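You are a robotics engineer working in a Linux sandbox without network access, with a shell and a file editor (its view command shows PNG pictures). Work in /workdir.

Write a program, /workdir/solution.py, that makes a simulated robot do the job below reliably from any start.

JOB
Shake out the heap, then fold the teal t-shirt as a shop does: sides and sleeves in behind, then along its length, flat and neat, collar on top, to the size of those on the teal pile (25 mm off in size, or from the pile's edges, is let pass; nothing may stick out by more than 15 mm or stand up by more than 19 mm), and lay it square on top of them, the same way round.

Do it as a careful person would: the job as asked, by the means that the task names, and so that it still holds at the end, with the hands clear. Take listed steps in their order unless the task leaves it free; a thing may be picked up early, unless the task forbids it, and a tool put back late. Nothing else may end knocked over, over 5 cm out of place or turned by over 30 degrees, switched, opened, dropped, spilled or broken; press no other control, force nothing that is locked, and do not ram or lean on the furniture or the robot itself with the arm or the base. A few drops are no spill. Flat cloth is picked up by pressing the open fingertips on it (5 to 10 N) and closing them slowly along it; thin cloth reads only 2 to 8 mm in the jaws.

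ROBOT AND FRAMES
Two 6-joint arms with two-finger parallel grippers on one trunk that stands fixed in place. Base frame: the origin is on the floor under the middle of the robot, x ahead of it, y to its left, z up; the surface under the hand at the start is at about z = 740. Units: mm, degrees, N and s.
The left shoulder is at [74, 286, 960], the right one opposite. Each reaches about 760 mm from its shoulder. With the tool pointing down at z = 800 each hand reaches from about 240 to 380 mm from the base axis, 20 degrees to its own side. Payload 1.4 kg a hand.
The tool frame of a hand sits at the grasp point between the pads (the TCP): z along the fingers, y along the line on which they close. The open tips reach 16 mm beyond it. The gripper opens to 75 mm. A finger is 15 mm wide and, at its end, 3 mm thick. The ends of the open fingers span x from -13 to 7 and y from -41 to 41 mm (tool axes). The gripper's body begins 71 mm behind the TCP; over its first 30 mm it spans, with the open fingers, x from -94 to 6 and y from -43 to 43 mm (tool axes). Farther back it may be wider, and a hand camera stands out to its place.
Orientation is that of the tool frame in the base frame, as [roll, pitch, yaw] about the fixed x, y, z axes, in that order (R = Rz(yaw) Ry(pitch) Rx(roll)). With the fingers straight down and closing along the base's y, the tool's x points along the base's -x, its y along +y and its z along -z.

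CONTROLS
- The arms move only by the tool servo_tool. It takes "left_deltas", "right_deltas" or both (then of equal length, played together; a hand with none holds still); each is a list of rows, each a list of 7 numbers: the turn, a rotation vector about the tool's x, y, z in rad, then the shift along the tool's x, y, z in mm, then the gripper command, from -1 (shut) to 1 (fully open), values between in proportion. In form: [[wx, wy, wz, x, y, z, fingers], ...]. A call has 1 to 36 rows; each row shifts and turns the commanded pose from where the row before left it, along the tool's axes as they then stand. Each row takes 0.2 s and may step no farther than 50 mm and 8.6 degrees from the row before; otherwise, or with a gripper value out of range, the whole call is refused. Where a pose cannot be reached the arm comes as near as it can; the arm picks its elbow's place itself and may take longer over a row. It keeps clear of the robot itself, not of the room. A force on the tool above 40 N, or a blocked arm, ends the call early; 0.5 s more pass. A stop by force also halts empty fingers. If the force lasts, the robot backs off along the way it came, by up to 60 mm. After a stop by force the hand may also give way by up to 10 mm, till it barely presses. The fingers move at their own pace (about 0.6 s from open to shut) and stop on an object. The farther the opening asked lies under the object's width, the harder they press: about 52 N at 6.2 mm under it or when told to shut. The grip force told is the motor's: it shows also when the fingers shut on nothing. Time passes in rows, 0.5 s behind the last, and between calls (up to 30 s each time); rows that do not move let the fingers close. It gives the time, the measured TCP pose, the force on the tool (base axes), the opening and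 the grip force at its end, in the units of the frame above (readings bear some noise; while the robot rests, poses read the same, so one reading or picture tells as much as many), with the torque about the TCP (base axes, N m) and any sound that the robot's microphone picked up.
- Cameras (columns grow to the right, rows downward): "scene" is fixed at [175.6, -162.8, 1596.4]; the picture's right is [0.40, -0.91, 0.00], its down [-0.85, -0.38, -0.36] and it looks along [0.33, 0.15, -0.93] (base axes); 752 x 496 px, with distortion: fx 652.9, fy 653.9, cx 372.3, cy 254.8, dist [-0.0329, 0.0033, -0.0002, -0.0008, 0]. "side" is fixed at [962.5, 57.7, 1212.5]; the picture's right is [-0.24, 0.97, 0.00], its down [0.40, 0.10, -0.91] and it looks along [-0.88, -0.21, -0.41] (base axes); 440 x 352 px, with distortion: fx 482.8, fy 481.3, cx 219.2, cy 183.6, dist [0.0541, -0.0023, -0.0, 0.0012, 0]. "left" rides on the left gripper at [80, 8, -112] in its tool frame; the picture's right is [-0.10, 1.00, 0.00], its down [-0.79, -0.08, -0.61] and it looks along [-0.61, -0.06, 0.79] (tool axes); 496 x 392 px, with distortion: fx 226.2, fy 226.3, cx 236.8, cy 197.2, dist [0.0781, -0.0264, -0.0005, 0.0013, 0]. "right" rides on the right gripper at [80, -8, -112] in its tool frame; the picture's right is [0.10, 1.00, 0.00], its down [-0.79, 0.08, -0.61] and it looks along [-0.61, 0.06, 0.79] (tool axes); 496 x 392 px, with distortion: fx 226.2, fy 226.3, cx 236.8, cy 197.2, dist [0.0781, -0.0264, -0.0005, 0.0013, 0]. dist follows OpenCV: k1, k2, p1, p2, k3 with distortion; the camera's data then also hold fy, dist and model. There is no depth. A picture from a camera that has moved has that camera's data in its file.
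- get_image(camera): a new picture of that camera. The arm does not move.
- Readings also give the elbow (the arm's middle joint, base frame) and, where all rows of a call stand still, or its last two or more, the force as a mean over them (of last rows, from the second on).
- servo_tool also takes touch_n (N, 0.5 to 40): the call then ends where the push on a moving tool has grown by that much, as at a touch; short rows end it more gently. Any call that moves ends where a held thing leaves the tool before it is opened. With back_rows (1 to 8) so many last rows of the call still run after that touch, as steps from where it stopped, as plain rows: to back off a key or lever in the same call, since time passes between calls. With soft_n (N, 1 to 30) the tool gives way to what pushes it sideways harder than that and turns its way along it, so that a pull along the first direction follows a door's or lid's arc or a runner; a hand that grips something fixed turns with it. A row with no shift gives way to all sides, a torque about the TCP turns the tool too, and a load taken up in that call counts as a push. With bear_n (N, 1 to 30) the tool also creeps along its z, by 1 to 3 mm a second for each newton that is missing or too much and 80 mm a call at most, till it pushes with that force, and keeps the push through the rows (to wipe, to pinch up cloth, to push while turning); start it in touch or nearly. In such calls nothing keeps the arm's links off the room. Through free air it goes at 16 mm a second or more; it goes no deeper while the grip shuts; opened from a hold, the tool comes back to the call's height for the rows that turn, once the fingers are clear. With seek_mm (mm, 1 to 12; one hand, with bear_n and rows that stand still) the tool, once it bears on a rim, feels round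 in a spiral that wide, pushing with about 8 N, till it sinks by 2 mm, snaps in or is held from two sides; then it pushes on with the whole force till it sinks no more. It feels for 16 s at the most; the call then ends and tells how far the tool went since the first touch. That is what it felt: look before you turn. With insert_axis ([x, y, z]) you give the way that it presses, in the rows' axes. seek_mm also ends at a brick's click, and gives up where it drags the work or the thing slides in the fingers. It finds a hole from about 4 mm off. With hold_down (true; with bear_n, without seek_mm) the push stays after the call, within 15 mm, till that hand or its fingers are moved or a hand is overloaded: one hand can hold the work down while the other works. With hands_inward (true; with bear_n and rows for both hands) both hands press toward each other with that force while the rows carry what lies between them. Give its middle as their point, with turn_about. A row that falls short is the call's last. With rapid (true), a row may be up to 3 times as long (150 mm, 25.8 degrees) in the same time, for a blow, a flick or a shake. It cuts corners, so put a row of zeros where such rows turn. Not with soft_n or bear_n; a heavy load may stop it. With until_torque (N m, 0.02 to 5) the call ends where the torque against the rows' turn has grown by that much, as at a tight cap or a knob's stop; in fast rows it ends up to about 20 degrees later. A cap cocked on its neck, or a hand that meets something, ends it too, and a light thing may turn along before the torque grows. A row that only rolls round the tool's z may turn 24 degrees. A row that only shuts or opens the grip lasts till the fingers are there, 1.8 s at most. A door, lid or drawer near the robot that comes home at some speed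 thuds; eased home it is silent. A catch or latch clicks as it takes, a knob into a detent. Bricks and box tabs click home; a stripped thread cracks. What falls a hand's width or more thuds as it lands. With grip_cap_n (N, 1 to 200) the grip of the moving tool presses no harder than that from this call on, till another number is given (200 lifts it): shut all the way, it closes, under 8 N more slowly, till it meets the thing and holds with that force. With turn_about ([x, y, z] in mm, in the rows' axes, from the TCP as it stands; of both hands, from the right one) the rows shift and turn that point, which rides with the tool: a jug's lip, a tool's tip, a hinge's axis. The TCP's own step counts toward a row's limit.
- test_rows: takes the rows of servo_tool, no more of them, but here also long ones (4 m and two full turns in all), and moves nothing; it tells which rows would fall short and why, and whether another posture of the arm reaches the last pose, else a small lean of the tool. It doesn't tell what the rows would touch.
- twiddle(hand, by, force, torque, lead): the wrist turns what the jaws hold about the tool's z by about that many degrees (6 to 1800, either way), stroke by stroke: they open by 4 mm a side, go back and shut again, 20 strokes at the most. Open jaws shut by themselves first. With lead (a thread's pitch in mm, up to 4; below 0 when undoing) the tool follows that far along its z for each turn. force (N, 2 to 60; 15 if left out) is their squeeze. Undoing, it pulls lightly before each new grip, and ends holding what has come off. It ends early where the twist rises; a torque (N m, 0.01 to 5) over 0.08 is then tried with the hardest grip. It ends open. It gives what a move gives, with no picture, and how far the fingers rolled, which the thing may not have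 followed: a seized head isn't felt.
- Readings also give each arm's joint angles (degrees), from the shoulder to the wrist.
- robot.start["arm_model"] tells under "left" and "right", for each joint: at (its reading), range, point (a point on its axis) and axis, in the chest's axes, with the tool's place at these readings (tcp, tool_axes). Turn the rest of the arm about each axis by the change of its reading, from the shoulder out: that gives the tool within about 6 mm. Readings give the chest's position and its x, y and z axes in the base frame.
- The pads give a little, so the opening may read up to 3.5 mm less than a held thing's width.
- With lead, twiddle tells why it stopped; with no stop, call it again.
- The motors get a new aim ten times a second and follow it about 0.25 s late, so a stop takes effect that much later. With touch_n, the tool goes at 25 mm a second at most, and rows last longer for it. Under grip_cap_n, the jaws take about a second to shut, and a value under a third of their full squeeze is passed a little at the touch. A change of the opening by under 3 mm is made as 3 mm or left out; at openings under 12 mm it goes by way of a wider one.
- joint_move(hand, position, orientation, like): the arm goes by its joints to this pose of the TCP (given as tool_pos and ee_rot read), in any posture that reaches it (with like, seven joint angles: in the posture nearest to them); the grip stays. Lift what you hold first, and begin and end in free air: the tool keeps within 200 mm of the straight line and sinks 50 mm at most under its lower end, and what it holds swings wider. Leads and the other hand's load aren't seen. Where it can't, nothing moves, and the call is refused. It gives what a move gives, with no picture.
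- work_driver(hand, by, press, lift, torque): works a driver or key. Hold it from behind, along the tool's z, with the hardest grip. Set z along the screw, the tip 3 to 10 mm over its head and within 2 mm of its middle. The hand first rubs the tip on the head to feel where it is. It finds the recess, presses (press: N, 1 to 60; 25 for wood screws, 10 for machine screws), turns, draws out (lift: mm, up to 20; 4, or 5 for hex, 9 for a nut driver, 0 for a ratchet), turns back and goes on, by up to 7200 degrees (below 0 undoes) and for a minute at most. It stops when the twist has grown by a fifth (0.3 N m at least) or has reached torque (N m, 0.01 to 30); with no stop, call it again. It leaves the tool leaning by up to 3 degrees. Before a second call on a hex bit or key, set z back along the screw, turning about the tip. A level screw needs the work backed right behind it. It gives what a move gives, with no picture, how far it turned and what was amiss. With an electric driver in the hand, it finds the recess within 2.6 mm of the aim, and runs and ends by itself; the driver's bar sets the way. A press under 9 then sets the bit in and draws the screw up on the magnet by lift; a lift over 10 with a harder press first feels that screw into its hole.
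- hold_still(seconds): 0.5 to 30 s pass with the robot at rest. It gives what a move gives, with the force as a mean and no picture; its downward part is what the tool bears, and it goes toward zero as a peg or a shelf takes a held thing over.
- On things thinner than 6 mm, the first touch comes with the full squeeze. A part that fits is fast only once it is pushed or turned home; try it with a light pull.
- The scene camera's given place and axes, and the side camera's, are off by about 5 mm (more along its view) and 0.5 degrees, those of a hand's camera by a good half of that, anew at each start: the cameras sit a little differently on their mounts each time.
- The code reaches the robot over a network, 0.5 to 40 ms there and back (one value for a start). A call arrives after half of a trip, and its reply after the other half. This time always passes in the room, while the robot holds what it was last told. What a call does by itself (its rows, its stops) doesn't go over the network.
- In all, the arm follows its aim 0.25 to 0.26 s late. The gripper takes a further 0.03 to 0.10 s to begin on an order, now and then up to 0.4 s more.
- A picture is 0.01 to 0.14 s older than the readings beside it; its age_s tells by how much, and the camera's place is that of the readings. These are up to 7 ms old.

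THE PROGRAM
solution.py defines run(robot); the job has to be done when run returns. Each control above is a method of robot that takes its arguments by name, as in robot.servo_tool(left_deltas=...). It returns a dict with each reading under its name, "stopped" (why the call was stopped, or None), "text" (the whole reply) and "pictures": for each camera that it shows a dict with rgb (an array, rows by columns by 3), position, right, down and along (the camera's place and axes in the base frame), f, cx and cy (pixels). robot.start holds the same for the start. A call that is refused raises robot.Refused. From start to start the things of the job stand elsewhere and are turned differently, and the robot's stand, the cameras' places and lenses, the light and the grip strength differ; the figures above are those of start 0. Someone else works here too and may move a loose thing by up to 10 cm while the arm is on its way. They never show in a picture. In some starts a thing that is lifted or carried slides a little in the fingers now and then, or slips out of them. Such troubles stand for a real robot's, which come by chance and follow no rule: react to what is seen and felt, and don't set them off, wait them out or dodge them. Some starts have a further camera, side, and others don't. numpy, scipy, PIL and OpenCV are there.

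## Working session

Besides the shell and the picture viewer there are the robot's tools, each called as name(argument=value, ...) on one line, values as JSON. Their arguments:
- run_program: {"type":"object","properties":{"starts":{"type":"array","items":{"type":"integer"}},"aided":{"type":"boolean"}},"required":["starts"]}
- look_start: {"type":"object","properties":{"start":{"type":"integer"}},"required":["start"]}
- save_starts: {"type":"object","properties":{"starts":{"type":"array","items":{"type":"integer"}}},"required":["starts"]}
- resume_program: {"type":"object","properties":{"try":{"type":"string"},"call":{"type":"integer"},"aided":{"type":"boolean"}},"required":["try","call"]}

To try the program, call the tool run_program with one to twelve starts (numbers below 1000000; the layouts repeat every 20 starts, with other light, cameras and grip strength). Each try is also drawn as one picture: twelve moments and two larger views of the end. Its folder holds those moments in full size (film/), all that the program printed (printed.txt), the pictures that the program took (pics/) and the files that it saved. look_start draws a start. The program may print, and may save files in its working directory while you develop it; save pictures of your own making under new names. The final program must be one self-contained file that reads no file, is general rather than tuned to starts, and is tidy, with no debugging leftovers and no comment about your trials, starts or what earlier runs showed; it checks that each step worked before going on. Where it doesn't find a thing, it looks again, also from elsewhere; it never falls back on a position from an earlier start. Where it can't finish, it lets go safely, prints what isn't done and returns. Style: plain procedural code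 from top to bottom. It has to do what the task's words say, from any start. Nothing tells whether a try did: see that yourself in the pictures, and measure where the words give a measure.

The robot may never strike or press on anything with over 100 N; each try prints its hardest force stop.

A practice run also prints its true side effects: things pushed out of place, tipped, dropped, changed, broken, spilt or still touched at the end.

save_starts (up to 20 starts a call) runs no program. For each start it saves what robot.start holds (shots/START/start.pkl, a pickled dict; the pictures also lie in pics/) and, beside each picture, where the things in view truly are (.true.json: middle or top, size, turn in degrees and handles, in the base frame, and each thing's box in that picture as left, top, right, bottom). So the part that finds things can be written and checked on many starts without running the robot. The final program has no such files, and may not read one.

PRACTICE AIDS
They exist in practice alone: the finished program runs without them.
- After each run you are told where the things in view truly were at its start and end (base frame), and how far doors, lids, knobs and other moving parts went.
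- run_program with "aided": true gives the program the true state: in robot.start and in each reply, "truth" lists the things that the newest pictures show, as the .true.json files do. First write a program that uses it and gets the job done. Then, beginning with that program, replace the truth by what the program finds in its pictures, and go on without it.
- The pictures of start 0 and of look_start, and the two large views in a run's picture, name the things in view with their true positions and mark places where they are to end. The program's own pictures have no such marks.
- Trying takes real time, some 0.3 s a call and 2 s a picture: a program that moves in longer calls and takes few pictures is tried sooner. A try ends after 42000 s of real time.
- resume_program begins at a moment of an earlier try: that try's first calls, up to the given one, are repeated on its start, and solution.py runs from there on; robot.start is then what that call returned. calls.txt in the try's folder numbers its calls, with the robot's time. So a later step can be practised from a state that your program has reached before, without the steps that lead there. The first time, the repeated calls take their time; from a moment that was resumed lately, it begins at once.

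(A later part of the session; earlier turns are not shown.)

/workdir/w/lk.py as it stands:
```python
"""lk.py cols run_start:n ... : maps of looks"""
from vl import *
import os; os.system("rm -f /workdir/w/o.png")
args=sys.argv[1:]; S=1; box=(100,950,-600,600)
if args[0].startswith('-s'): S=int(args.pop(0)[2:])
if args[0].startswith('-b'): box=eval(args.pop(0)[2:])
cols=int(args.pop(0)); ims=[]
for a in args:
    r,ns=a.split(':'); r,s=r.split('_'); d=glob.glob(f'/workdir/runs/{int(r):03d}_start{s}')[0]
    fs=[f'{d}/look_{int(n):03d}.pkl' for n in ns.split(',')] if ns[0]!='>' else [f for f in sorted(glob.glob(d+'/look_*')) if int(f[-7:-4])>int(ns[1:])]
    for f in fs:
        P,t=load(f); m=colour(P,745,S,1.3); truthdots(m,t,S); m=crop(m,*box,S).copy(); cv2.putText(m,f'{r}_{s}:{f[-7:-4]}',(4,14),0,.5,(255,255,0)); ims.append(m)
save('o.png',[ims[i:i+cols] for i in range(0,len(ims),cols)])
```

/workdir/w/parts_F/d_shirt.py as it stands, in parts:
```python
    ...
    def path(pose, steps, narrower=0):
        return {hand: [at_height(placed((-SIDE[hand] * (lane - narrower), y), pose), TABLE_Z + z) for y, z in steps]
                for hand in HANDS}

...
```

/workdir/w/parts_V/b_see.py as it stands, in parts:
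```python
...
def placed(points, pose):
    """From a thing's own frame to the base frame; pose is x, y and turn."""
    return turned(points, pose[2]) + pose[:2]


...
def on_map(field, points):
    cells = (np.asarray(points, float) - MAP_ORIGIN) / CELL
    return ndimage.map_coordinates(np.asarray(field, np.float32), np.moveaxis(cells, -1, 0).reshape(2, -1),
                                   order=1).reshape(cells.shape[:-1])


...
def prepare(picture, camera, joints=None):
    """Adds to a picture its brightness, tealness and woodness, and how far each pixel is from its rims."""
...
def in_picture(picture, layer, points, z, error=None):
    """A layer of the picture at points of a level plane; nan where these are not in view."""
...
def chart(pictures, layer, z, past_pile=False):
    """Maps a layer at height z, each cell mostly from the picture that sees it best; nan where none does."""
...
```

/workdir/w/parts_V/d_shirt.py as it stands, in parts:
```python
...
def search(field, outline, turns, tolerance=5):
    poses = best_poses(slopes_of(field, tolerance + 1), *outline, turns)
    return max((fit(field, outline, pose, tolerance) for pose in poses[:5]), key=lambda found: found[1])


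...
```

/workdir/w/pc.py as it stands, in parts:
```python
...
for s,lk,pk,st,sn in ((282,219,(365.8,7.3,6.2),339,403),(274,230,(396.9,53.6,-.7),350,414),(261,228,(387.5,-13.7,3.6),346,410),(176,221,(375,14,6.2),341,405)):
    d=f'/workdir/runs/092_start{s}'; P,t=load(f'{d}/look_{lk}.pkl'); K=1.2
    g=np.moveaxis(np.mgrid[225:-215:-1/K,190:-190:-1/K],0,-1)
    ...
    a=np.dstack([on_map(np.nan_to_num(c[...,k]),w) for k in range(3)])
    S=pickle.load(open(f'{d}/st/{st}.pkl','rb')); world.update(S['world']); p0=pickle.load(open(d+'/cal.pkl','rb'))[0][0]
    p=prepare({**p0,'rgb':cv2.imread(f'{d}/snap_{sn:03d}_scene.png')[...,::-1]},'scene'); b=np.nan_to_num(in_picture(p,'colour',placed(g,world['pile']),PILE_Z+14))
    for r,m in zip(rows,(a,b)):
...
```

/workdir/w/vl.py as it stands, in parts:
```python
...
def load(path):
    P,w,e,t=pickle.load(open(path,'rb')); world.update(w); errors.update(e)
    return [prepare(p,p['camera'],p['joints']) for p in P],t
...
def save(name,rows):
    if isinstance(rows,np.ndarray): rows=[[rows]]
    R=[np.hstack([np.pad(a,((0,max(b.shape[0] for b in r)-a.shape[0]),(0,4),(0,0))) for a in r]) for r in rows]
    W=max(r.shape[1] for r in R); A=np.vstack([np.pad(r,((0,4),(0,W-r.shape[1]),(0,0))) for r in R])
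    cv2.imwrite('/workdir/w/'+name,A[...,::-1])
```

View /workdir/w/o.png

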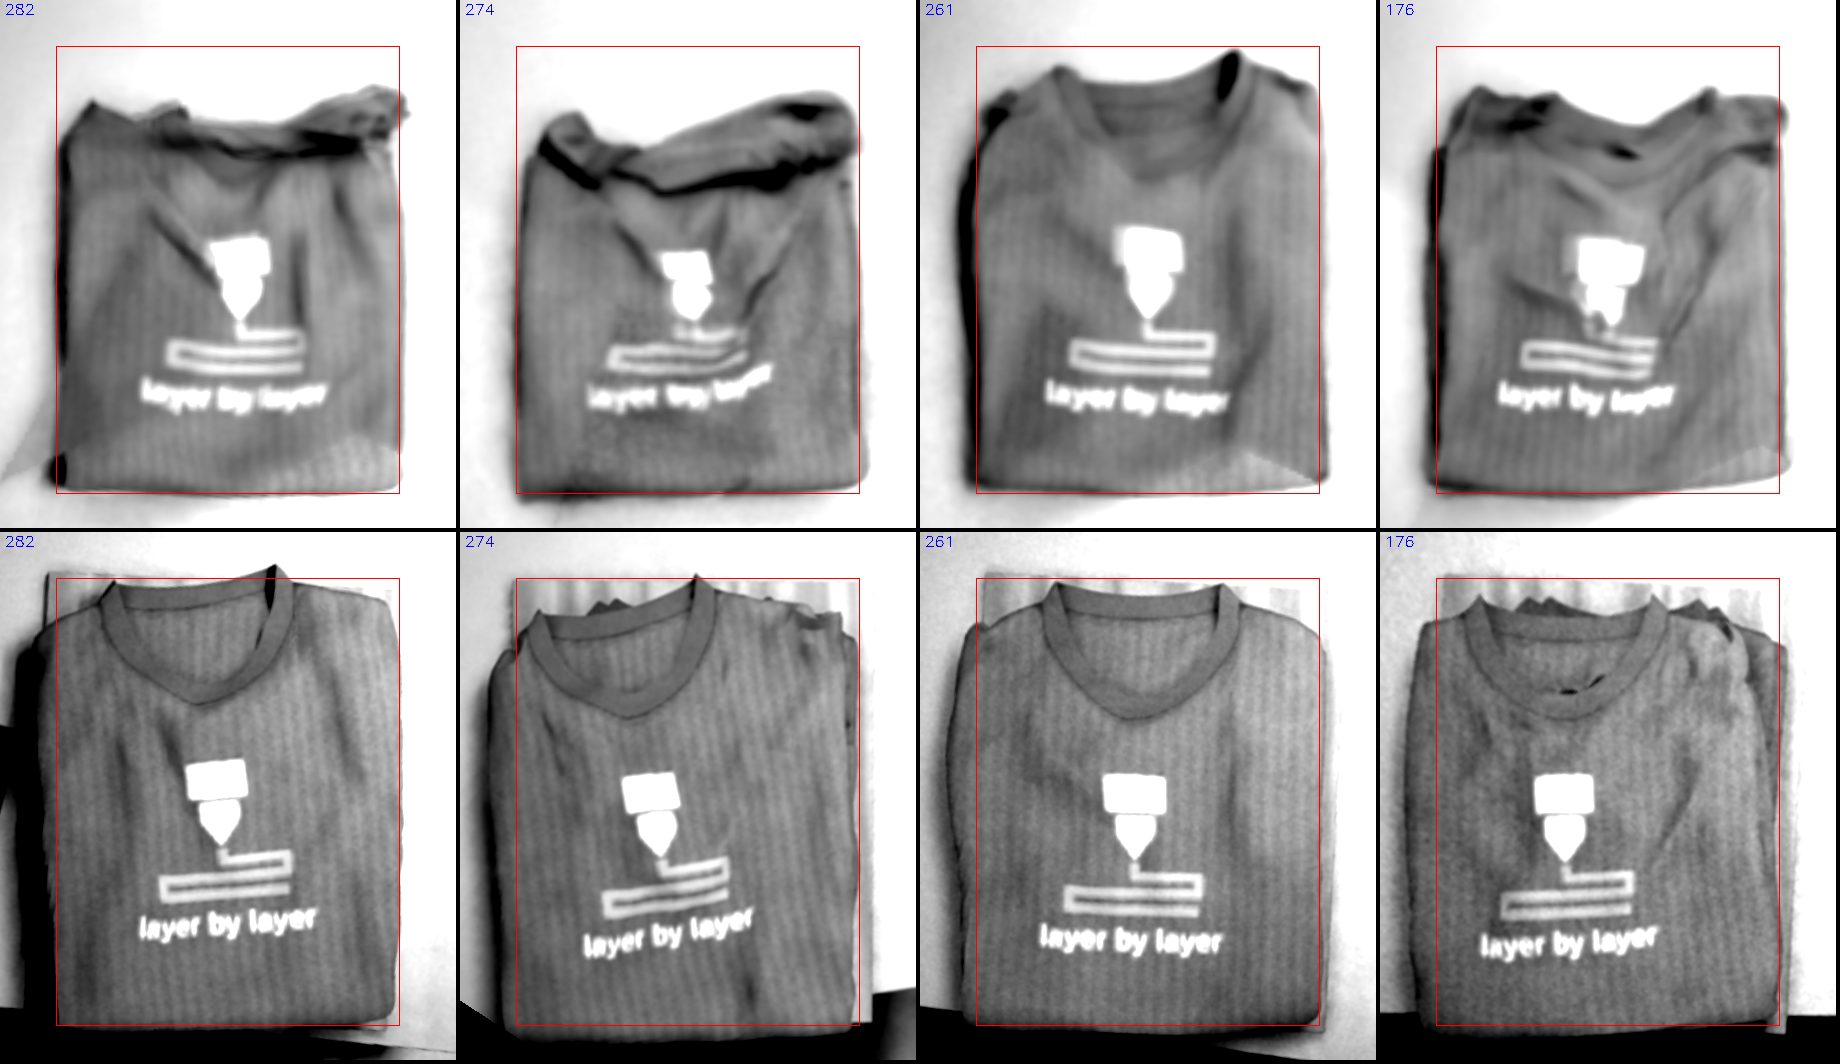

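```bash
cd /workdir/w && for p in P Q R S T U V; do echo $p $(stat -c %y parts_$p/d_shirt.py | cut -c12-16) $(grep -o '"right": placed(([^)]*), neck)' parts_$p/d_shirt.py) $(grep -o 'y = min(corner.*' parts_$p/d_shirt.py) $(grep -o '(-FOLD - [0-9]*, 100)' parts_$p/d_shirt.py); done; for d in ../runs/0{8,9}*; do f=$d/log.txt; [ -f $f ] && grep -q "^fold \[" $f && echo $(basename $d) $(grep -m1 MARK $f | cut -d' ' -f4) $(grep "^fold \[\|^widths\|^print\|^shoulders" $f | sed 's/slack.*//' | cut -c1-45); done
```

```text
P 16:44 "right": placed((170, -609), neck) y = min(corner[1] + 98, middle - width / 2 + 95) (-FOLD - 22, 100)
Q 17:54 "right": placed((170, -609), neck) y = min(corner[1] + 98, middle - width / 2 + 95) (-FOLD - 22, 100)
R 20:24 "right": placed((170, -609), neck) y = min(corner[1] + 98, middle - width / 2 + 95) (-FOLD - 22, 100)
S 21:23 "right": placed((170, -609), neck) y = min(corner[1] + 98, middle - width / 2 + 95) (-FOLD - 22, 100)
T 02:07
U 23:42 "right": placed((170, -609), neck) y = min(corner[1] + 98, middle - width / 2 + 95) (-FOLD - 22, 100)
V 03:18 "right": placed((175, -607), neck) y = min(corner[1] + 92, middle - width / 2 + 90) (-FOLD - 15, 100)
080_start156 13:34:33 shoulders 402.2091715086639 print 0.0 fold [(158.0, -100), (134.0, -500)] widths [282.5, 285.0, 287.0]
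083_start165 15:37:23 shoulders 410.12703238433403 print 0.0 fold [(137.0, -100), (134.0, -500)] widths [285.5, 281.0, 293.0]
083_start177 15:37:19 shoulders 424.93726248440294 print 0.0 fold [(172.0, -100), (151.0, -500)] widths [272.0, 288.5, 296.0]
084_start180 17:02:31 shoulders 414.3683789004893 print 0.0 fold [(146.0, -100), (140.0, -500)] widths [273.0, 277.5, 286.5]
084_start199 17:02:32 shoulders 406.6151455158615 print 0.0 fold [(175.0, -100), (169.0, -500)] widths [278.0, 282.0, 283.0]
085_start203 18:06:47 shoulders 414.06153578628516 print 0.0 fold [(161.0, -100), (153.0, -500)] widths [270.5, 279.5, 280.0]
085_start213 18:06:47 shoulders 392.58198235142794 print 0.33699059561128525 print 0.0 fold [(154.0, -100), (153.0, -500)] widths [284.5, 286.0, 280.0]
086_start203 20:12:17 print 0.0 fold [(161.0, -100), (153.0, -500)]
087_start203 20:21:14 print 0.0 fold [(161.0, -100), (153.0, -500)]
088_start211 20:25:12 shoulders 411.1610720057788 print 0.0 fold [(163.0, -100), (159.0, -500)] widths [290.0, 288.0, 289.0]
088_start220 20:25:13 shoulders 428.61095719163404 print 0.0 fold [(145.0, -100), (140.0, -500)] widths [295.5, 293.5, 306.0]
089_start224 21:25:04 shoulders 426.22636382670856 print 0.0 fold [(146.0, -100), (134.0, -500)] widths [284.0, 288.5, 294.0]
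089_start232 21:25:00 shoulders 404.9175605762972 print 0.0 fold [(137.0, -100), (141.0, -500)] widths [288.0, 285.0, 288.0]
090_start249 23:44:55 shoulders 412.94947496099394 print 0.0 fold [(132.0, -100), (145.0, -500)] widths [264.5, 282.0, 290.0]
090_start251 23:45:01 shoulders 393.71144681794453 print 0.0 fold [(128.0, -100), (121.0, -500)] widths [301.5, 289.0, 289.5]
091_start243 01:07:41 shoulders 413.8316387685938 print 0.0 fold [(131.0, -100), (148.0, -500)] widths [273.0, 274.5, 279.5]
091_start254 01:07:42 shoulders 398.87366373541585 print 0.0 fold [(157.0, -100), (151.0, -500)] widths [269.0, 277.5, 285.0]
092_start176 03:20:20 shoulders 408.64989066775723 print 0.0 fold [(191.0, -100), (168.0, -500)] widths [276.5, 287.5, 291.5] shoulders 388.58693979540345 print 0.23197492163009403 print 0.0 fold [(152.0, -100), (152.0, -500)] widths [266.5, 283.0, 280.5]
092_start261 03:20:20 shoulders 423.9944941041905 print 0.0 fold [(151.0, -100), (146.0, -500)] widths [260.5, 288.5, 298.5]
092_start267 03:20:16 shoulders 411.912436831052 print 0.0 fold [(178.0, -100), (149.0, -500)] widths [285.0, 287.5, 287.0]
092_start274 03:20:03 shoulders 411.0696312905857 print 0.0 fold [(149.0, -100), (155.0, -500)] widths [280.5, 281.5, 286.5]
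092_start278 03:20:17 shoulders 425.2285302830653 print 0.0 fold [(170.0, -100), (161.0, -500)] widths [292.5, 295.0, 301.5] shoulders 395.5737532890479 print 0.11128526645768025 print 0.0 fold [(153.0, -100), (144.0, -500)] widths [289.5, 289.5, 282.5]
092_start282 03:20:18 shoulders 400.83434413964227 print 0.0 fold [(146.0, -100), (139.0, -500)] widths [278.0, 281.0, 289.0]
```

```bash
cd /workdir/w && cat pf.py; python3 pf.py 91_243:410 92_176:403 92_274:412 92_278:498
```

```text
"""pf.py run_start:n,.. : low views, levelled, with lines at 0,10..40 mm over the pile's middle and near side"""
from vl import *
rows=[]
for a in sys.argv[1:]:
    r,ns=a.split(':'); r,s=r.split('_'); d=glob.glob(f'/workdir/runs/{int(r):03d}_start{s}')[0]
    for n in ns.split(','):
        P,t=load(f'{d}/look_{int(n):03d}.pkl'); ims=[]
        for p in P[2:]:
            place,axes=eye(p); pile=world['pile']; sd=SIDE[p['camera']]
            X,Z=np.meshgrid(np.arange(-230,230,.5),np.arange(70,-55,-.5))
            Q=np.dstack([placed(np.dstack([X,X*0+sd*110]),pile),Z+787]); ray=(Q-place)@axes; x,y=ray[...,0]/ray[...,2],ray[...,1]/ray[...,2]
            k1,k2=p['dist'][:2]; r2=x*x+y*y; sc=1+k1*r2+k2*r2*r2
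            im=cv2.remap(p['rgb'],(p['f']*x*sc+p['cx']).astype('f4'),(p['fy']*y*sc+p['cy']).astype('f4'),cv2.INTER_CUBIC)
            im=np.clip(im*(200/np.percentile(im,90)),0,255).astype(np.uint8)
            for z in range(0,41,10): im[140-2*z,::12]=(255,255,0)
            cv2.putText(im,f'{s}:{n} {p["camera"]} z{place[2]-787:.0f}',(4,14),0,.5,(255,0,0)); ims.append(im)
        rows.append(ims)
save('o.png',rows)
```

View /workdir/w/o.png

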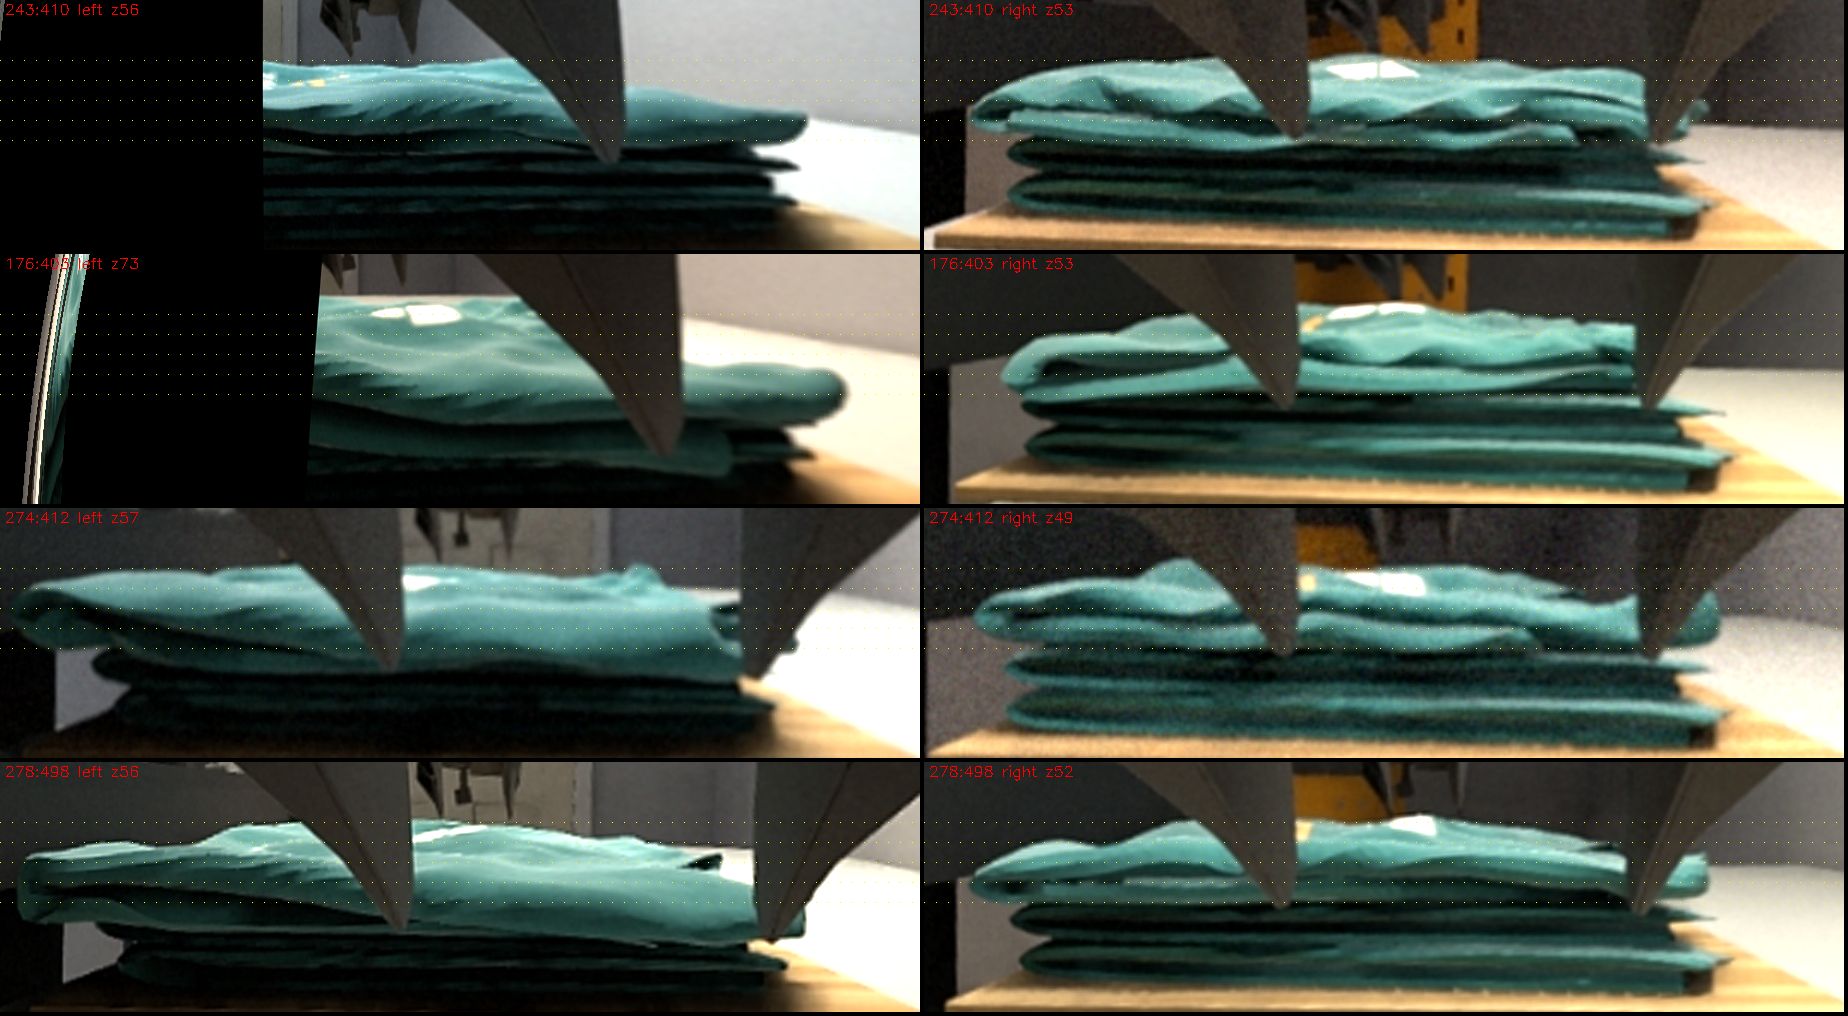

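```bash
cd /workdir/w && cat > pd.py <<'E'
from vl import *
rows=[[],[],[],[]]
for i,(s,st,s0,s1) in enumerate(((282,339,381,403),(274,350,392,414),(261,346,388,410),(176,341,383,405),(176,856,898,920),(278,436,478,500),(278,968,1010,1032),(267,361,403,425))):
    d=f'/workdir/runs/092_start{s}'; K=1.0
    g=np.moveaxis(np.mgrid[205:-205:-1/K,180:-170:-1/K],0,-1)
    S=pickle.load(open(f'{d}/st/{st}.pkl','rb')); world.update(S['world']); errors.update(S['errors']); p0=pickle.load(open(d+'/cal.pkl','rb'))[0][0]
    for sn in (s0,s1):
        p=prepare({**p0,'rgb':cv2.imread(f'{d}/snap_{sn:03d}_scene.png')[...,::-1]},'scene'); m=np.nan_to_num(in_picture(p,'colour',placed(g,world['pile']),PILE_Z+14))
        m=m[...,1]; med=np.median(m[100:350,80:280]); m=((m/med-0.55)*290).clip(0,255).astype(np.uint8); m=np.dstack([m]*3).copy()
        cv2.putText(m,f'{s}:{sn}',(4,14),0,.5,(255,0,0)); rows[i//3].append(m)
save('o.png',rows[:3])
E
python3 pd.py; cp o.png o3.png; python3 pf.py 92_261:408 92_267:423 92_282:401 92_176:918 92_278:1030
```

```text
(no output)
```

View /workdir/w/o3.png

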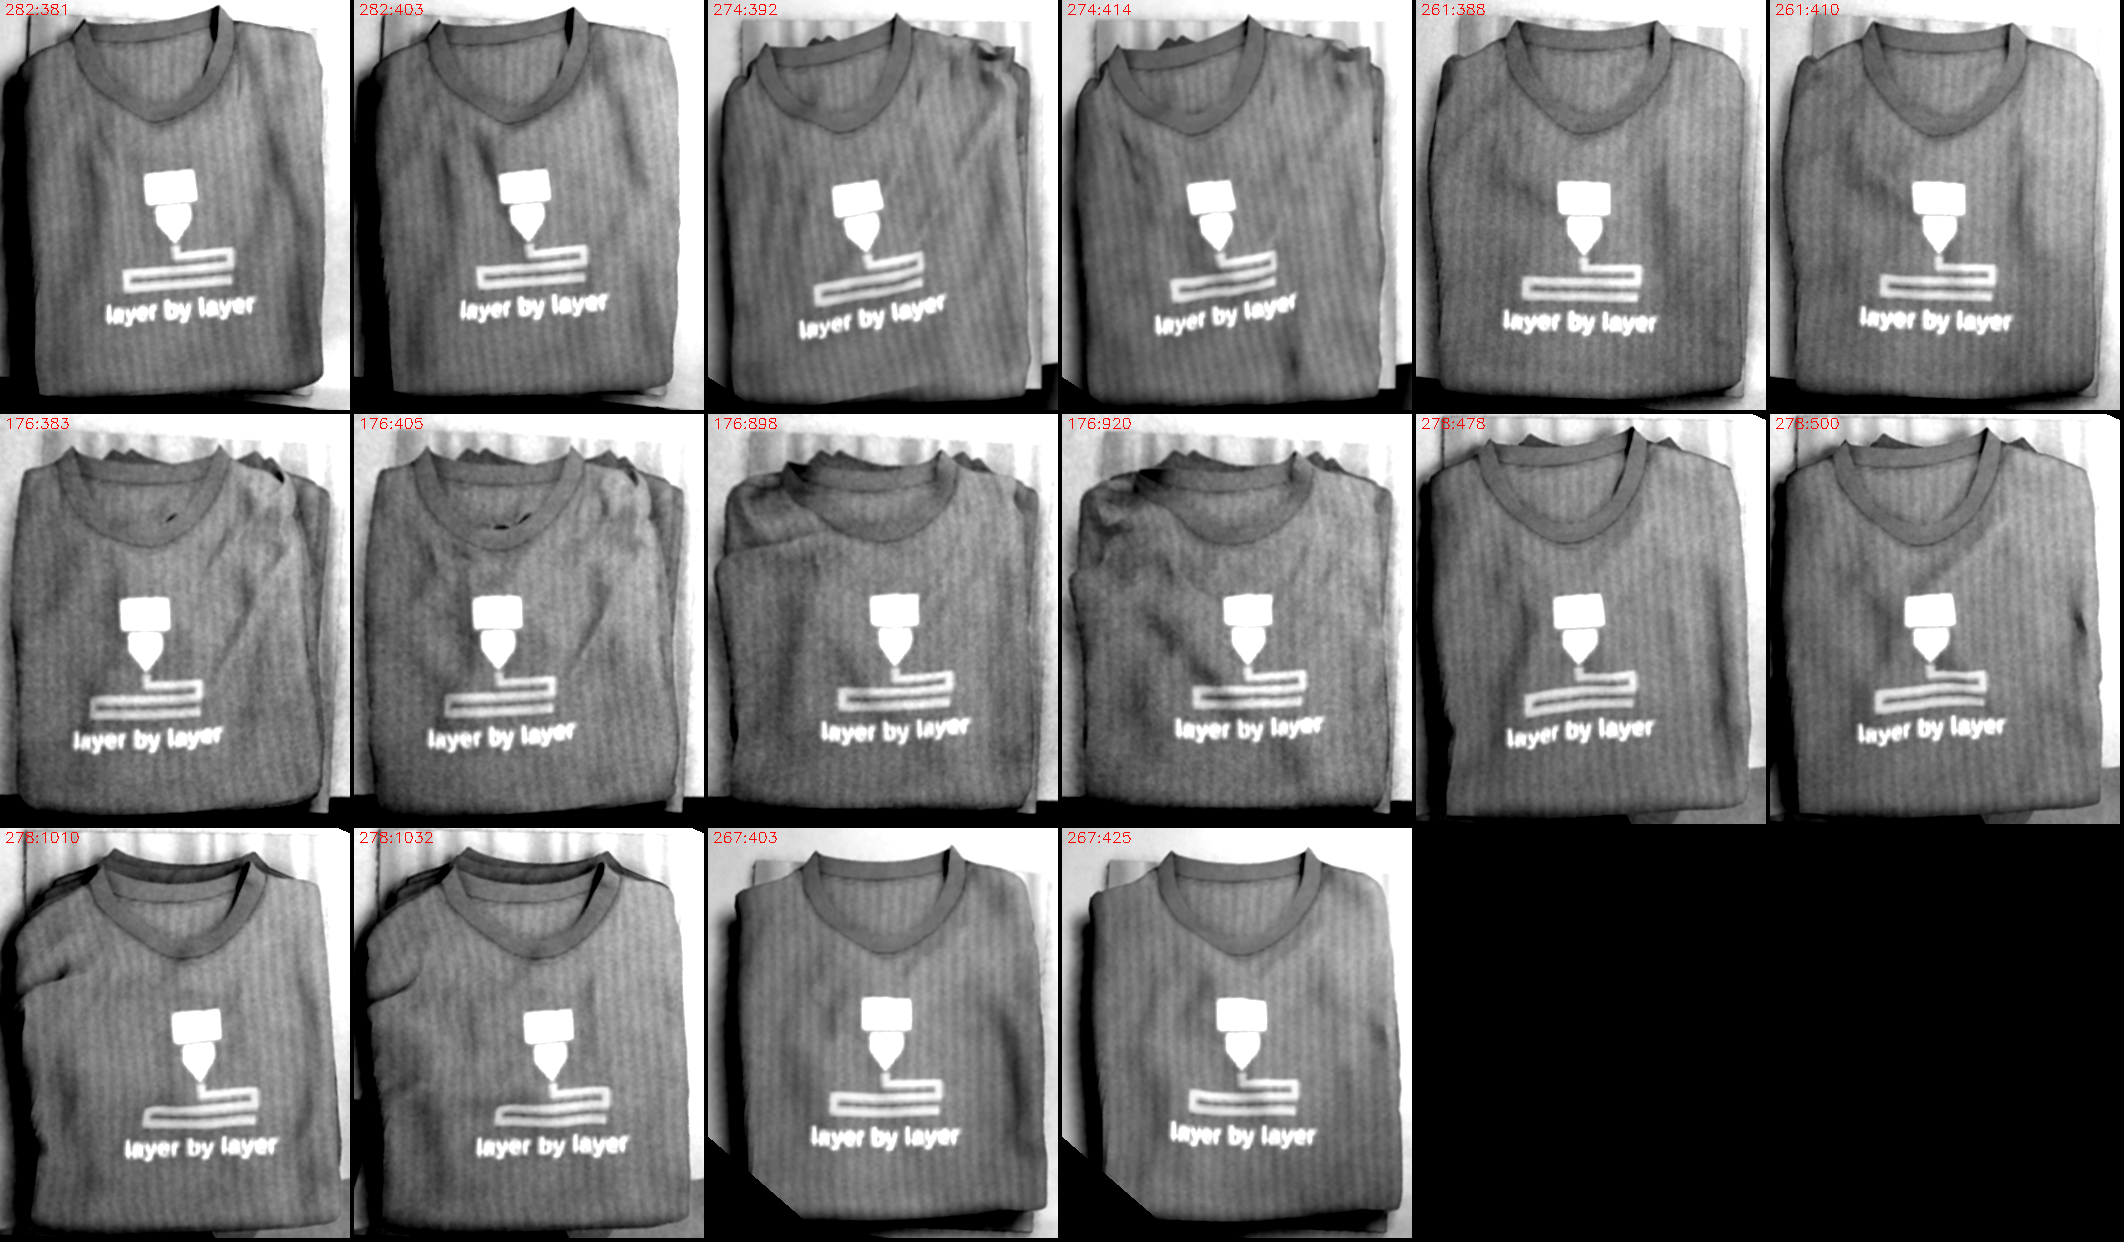

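View /workdir/w/o.png

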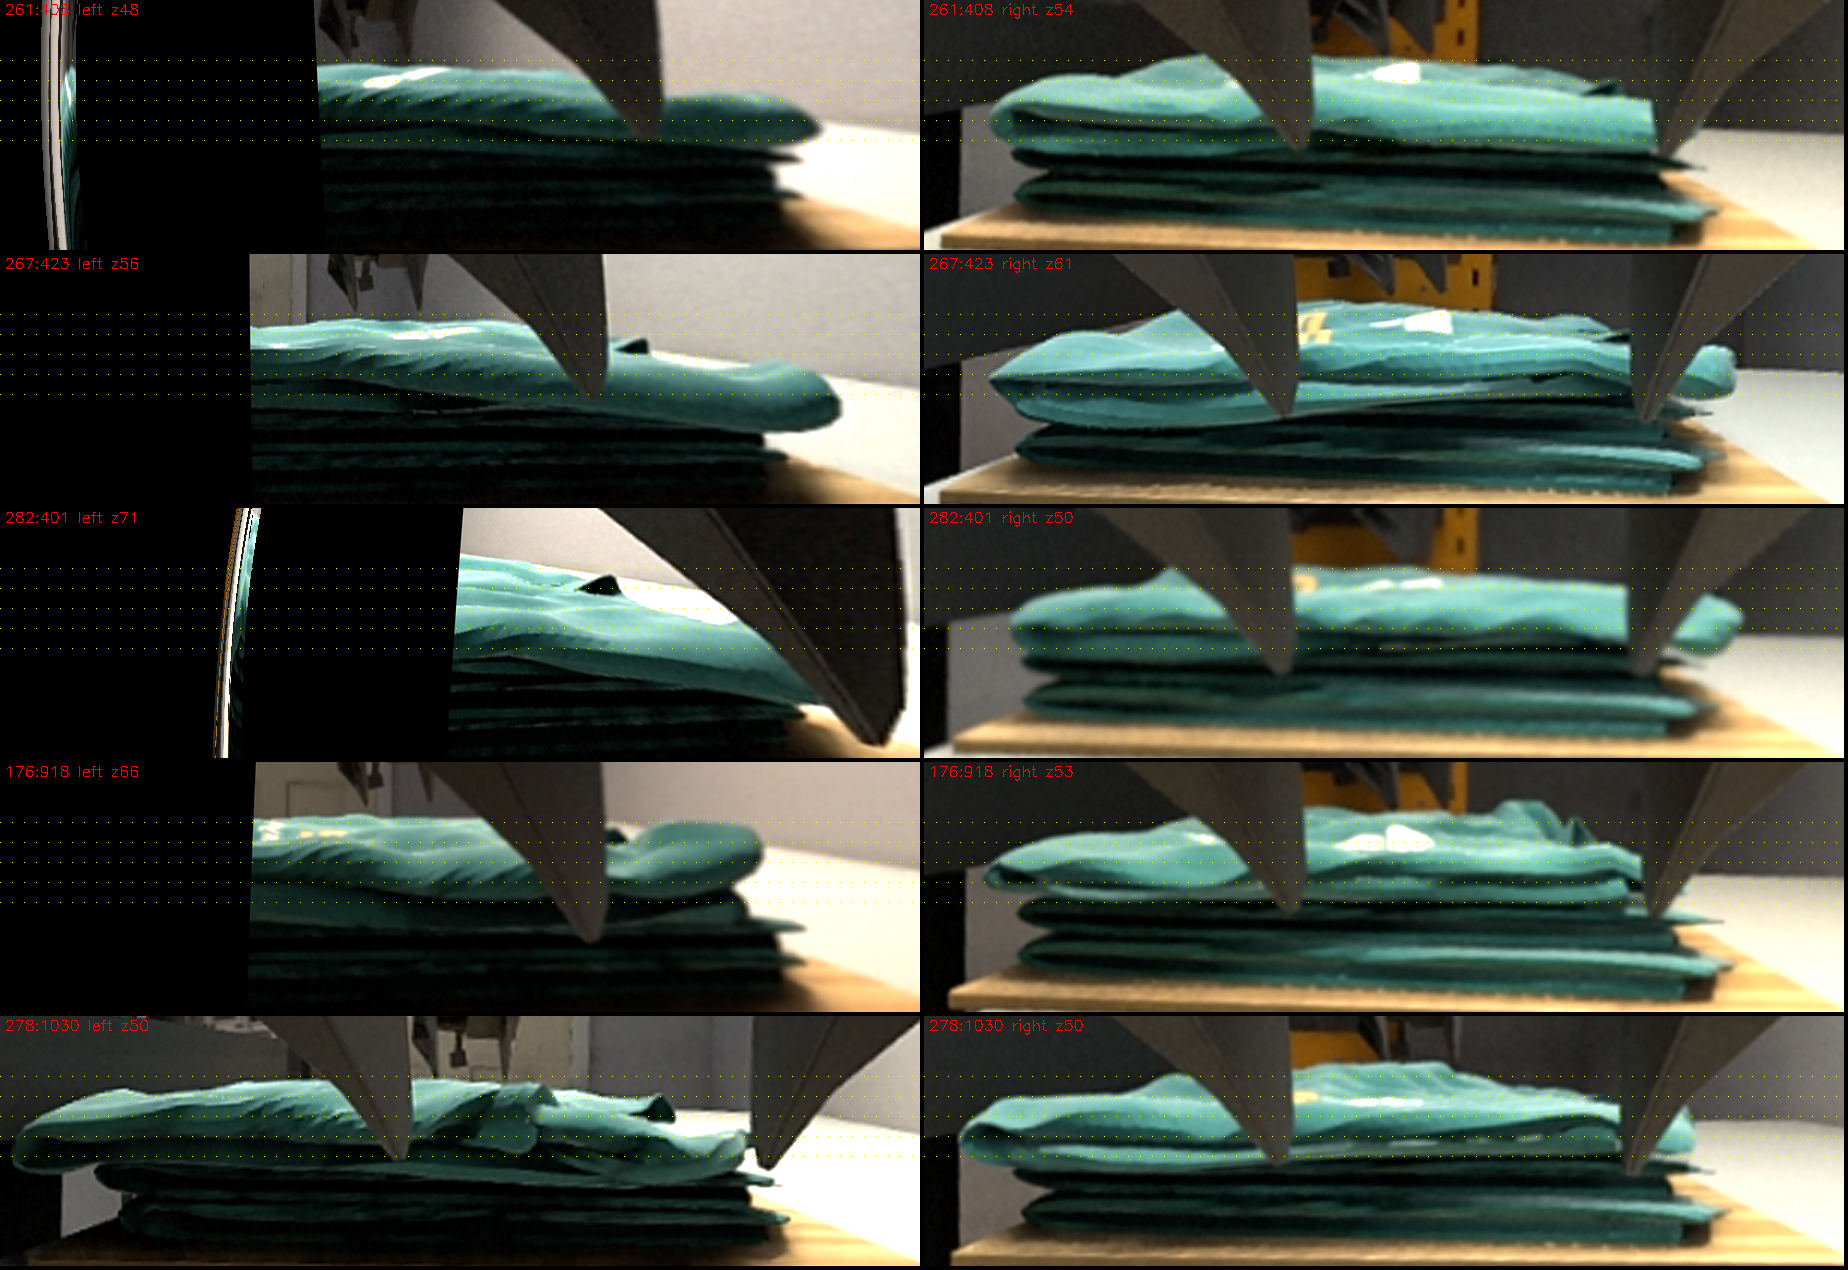

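```bash
cd /workdir/w && python3 lk.py -b150,950,-520,450 5 92_176:587,633,654,675,692 92_278:681,729,750,771,788 92_274:98,146,168,185 92_176:138
```

```text
(no output)
```

View /workdir/w/o.png

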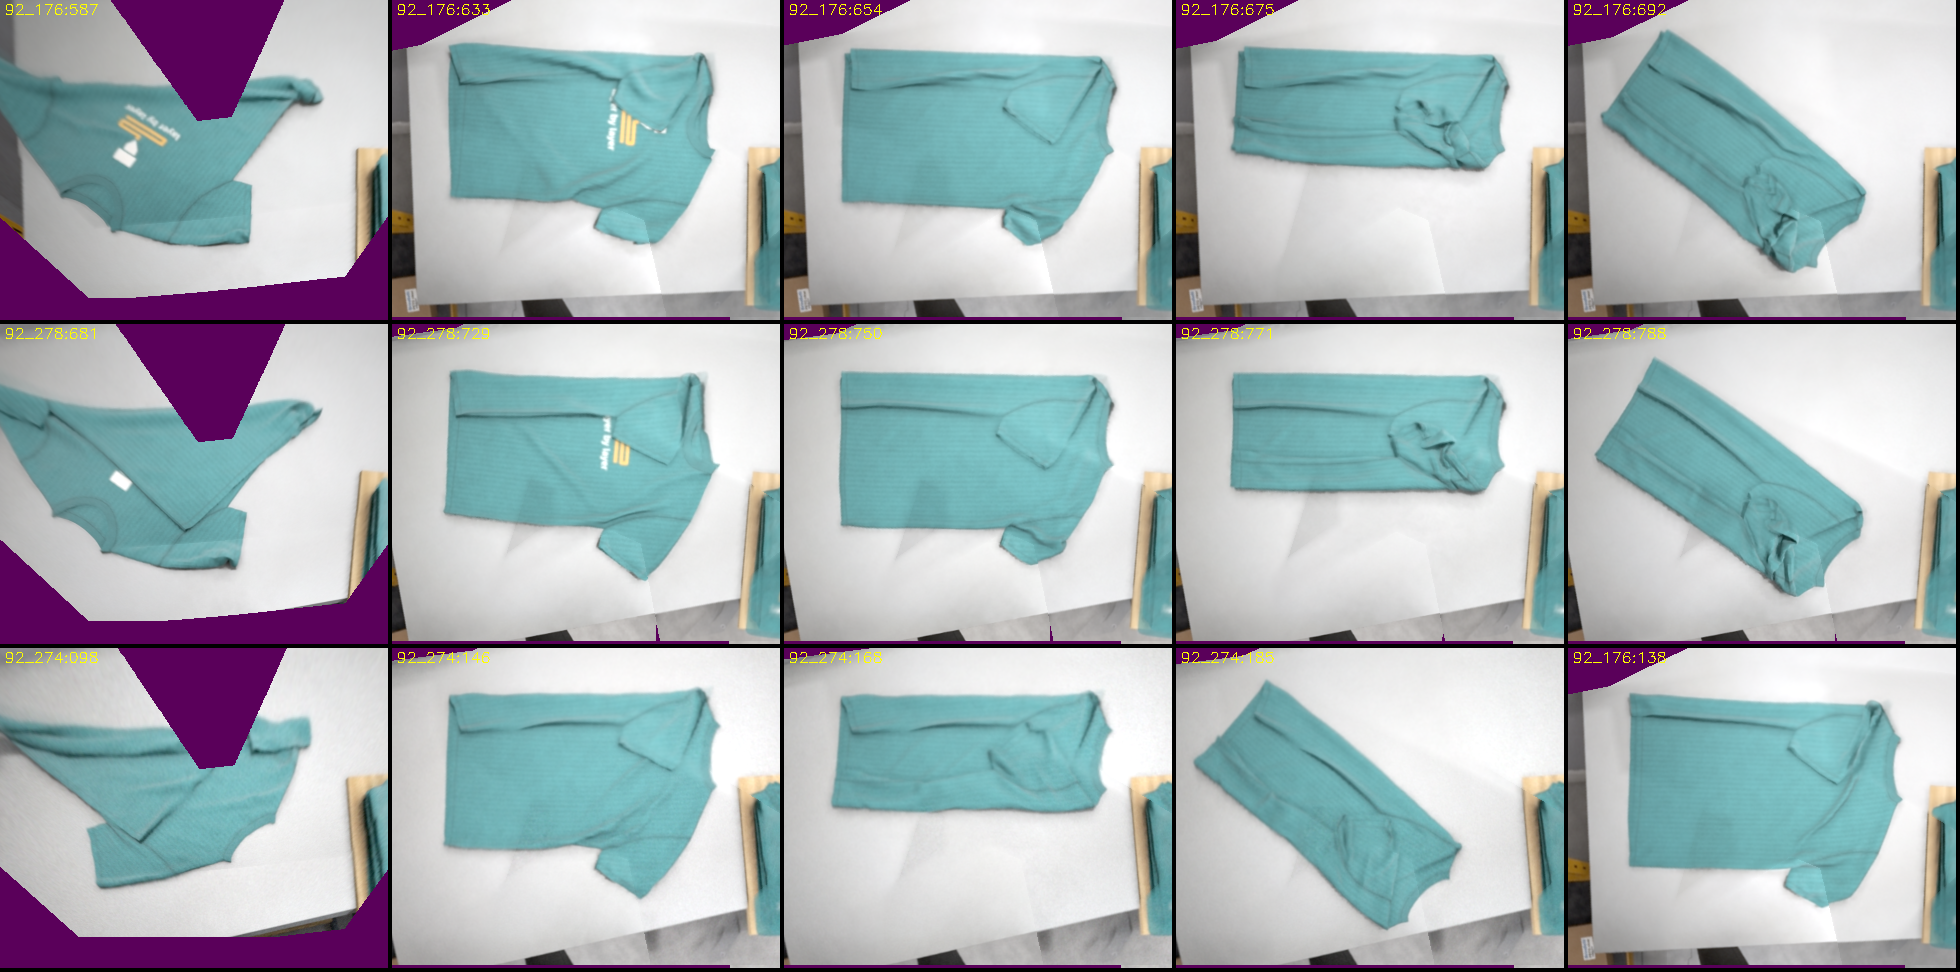

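```bash
cd /workdir/w && cat > dp.py <<'E'
from vl import *
import re
for d in sorted(glob.glob('/workdir/runs/0[789]*')):
    if not os.path.exists(d+'/log.txt'): continue
    L=open(d+'/log.txt').read().split('\n'); n=None
    for i,l in enumerate(L):
        if l.startswith('PEEK'): n=int(l.split()[1])
        m=re.match(r'sleeve \[(.*)\] (\S+)',l)
        if m and n and os.path.exists(f'{d}/look_{n:03d}.pkl'):
            pose=np.array(m[1].split(),float); P,t=load(f'{d}/look_{n:03d}.pkl'); f=chart(P,'teal',TABLE_Z+3)
            o=[np.mean(on_map(f,placed(np.mgrid[-70:71:5,a:b:5].reshape(2,-1).T,pose))<0.4) for a,b in((-530,-420),(-550,-440))]
            nxt=[x for x in L[i+1:] if re.match(r'print |sleeve |fold \[',x)][:3]
            print(d[14:],n,pose,m[2][:4],np.round(o,3).tolist(),[x[:11] if x[0]!='f' else re.search(r'slack \[[^]]*\]',x+'slack []')[0] for x in nxt])
E
python3 dp.py
```

```text
072_start92 87 [1010.6  267.1  -51.1] 0.98 [0.0, 0.0] []
073_start32 77 [1140.2  184.4  -63. ] 0.70 [0.0, 0.0] []
073_start81 162 [937.  226.1 -38. ] 0.34 [0.039, 0.033] ['sleeve [907']
073_start81 207 [907.2 170.5 -47.2] 0.87 [0.0, 0.0] []
074_start86 76 [895.9 270.  -44.2] 0.65 [0.0, 0.0] []
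074_start97 76 [947.2 203.5 -45.6] 0.98 [0.0, 0.0] []
075_start86 76 [897.3 253.2 -45.7] 0.85 [0.0, 0.0] []
075_start97 76 [938.5 198.  -45.2] 0.82 [0.0, 0.0] []
076_start102 75 [900.3 192.4 -45.3] 0.92 [0.0, 0.0] []
076_start115 77 [921.7 277.2 -43.1] 0.84 [0.0, 0.0] []
077_start124 76 [883.8 109.8 -44.2] 0.55 [0.0, 0.0] []
077_start130 76 [863.8 278.  -42.9] 0.55 [0.0, 0.0] ['print 0.0', 'slack [-13.5 -10.4]']
079_start133 121 [907.8 254.3 -46. ] 0.68 [0.0, 0.0] ['sleeve [119']
079_start133 229 [1190.4  377.8  -57.8] 0.43 [0.608, 0.434] []
079_start144 76 [871.8 123.7 -43.8] 0.64 [0.0, 0.0] ['print 0.0', 'slack [-15.6  -3. ]', 'sleeve [979']
079_start144 200 [979.5 156.9 -24. ] 0.59 [0.0, 0.042] ['sleeve [ 93', 'print 0.302', 'print 0.0']
079_start144 246 [ 936.7 -347.9 -135.8] 0.93 [0.415, 0.279] ['print 0.302', 'print 0.0', 'slack [-30.6 -10.6]']
080_start148 76 [941.7 231.3 -46. ] 0.97 [0.0, 0.0] []
080_start156 76 [917.3 277.4 -45.7] 0.71 [0.0, 0.0] ['print 0.0', 'slack [-10.8   5.8]']
081_start159 100 [900.9 268.7 -46.3] 0.77 [0.0, 0.0] ['sleeve [112', 'sleeve [ 97']
081_start159 199 [1127.  -336.1 -132.5] 0.39 [0.056, 0.088] ['sleeve [ 97']
081_start159 245 [ 979.  -185.8 -141.8] 0.64 [0.0, 0.0] []
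081_start160 75 [912.1 126.2 -43.9] 0.96 [0.0, 0.0] ['sleeve [108']
081_start160 172 [1086.  -243.7 -116.4] 0.41 [0.0, 0.0] []
083_start165 78 [874.1 127.2 -44.3] 0.78 [0.0, 0.0] ['print 0.0', 'slack [-5.  -9.9]']
083_start177 78 [912.3 213.6 -43.7] 0.89 [0.0, 0.0] ['print 0.0', 'slack [-19.4 -28.9]']
084_start180 78 [912.7 137.2 -42.4] 0.83 [0.0, 0.0] ['print 0.0', 'slack [-10.3   0.2]']
084_start199 90 [882.8 284.9 -43.9] 0.76 [0.0, 0.0] ['print 0.0', 'slack [-13.1   1.1]']
085_start203 77 [906.4 197.4 -47.3] 0.98 [0.0, 0.0] ['print 0.0', 'slack [ 0.3 12.7]']
085_start213 113 [899.5 278.5 -44.4] 0.96 [0.0, 0.0] ['sleeve [ 92', 'print 0.336', 'print 0.0']
085_start213 186 [ 926.9 -191.4 -135.1] 0.99 [0.218, 0.226] ['print 0.336', 'print 0.0', 'slack [-30.2  -7.5]']
088_start211 84 [908.1 239.9 -48.2] 0.88 [0.0, 0.0] ['print 0.0', 'slack [-4.7  6.9]']
088_start220 97 [958.7 120.3 -47. ] 0.98 [0.0, 0.0] ['print 0.0', 'slack [-15.9 -20.4]', 'sleeve [102']
088_start220 237 [1025.9  138.7  -34.3] 0.55 [0.0, 0.009] []
089_start224 89 [891.8 103.6 -46.4] 0.76 [0.0, 0.0] ['print 0.0', 'slack [-13.2  -7.9]']
089_start232 108 [949.5 276.1 -46.3] 1.0 [0.0, 0.0] ['print 0.0', 'slack [ 0.6 -3. ]']
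090_start249 89 [935.2 165.5 -49.7] 0.98 [0.0, 0.0] ['print 0.0', 'slack [ 9.9 31.5]']
090_start251 93 [899.6 271.3 -43.1] 1.0 [0.0, 0.0] ['print 0.0', 'slack [6.9 2.6]']
091_start243 93 [908.6 207.4 -46.7] 0.97 [0.0, 0.0] ['print 0.0', 'slack [-11.8  -1.5]']
091_start254 115 [961.5 287.5 -47.5] 0.93 [0.0, 0.0] ['print 0.0', 'slack [-13.3 -10.7]']
092_start176 92 [932.6 199.6 -53.4] 0.75 [0.0, 0.0] ['print 0.0', 'slack [-19.4  -2.5]', 'sleeve [ 95']
092_start176 587 [ 959.9 -167.3 -125.7] 0.99 [0.318, 0.205] ['print 0.231', 'print 0.0', 'slack [-37.6   2.1]']
092_start261 92 [935.3 174.4 -44.4] 0.99 [0.0, 0.0] ['print 0.0', 'slack [-12.1   3.5]', 'sleeve [ 97']
092_start261 592 [ 971.7 -256.5 -138.7] 0.69 [0.252, 0.18] []
092_start267 114 [963.6 109.7 -48.8] 1.0 [0.0, 0.0] ['print 0.0', 'slack [-15.6  -6.6]']
092_start274 98 [970.6 267.7 -48.3] 1.0 [0.0, 0.0] ['print 0.0', 'slack [-4.9  6.5]']
092_start278 185 [892.5 266.  -47.9] 0.98 [0.0, 0.0] ['print 0.0', 'slack [-17.9   4.6]', 'sleeve [ 95']
092_start278 681 [ 953.3 -168.5 -127.7] 0.95 [0.107, 0.107] ['print 0.111', 'print 0.0', 'slack [-31.2  -3. ]']
092_start282 90 [923.1 175.9 -47.3] 0.92 [0.0, 0.0] ['print 0.0', 'slack [-1.1 13.1]']
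```

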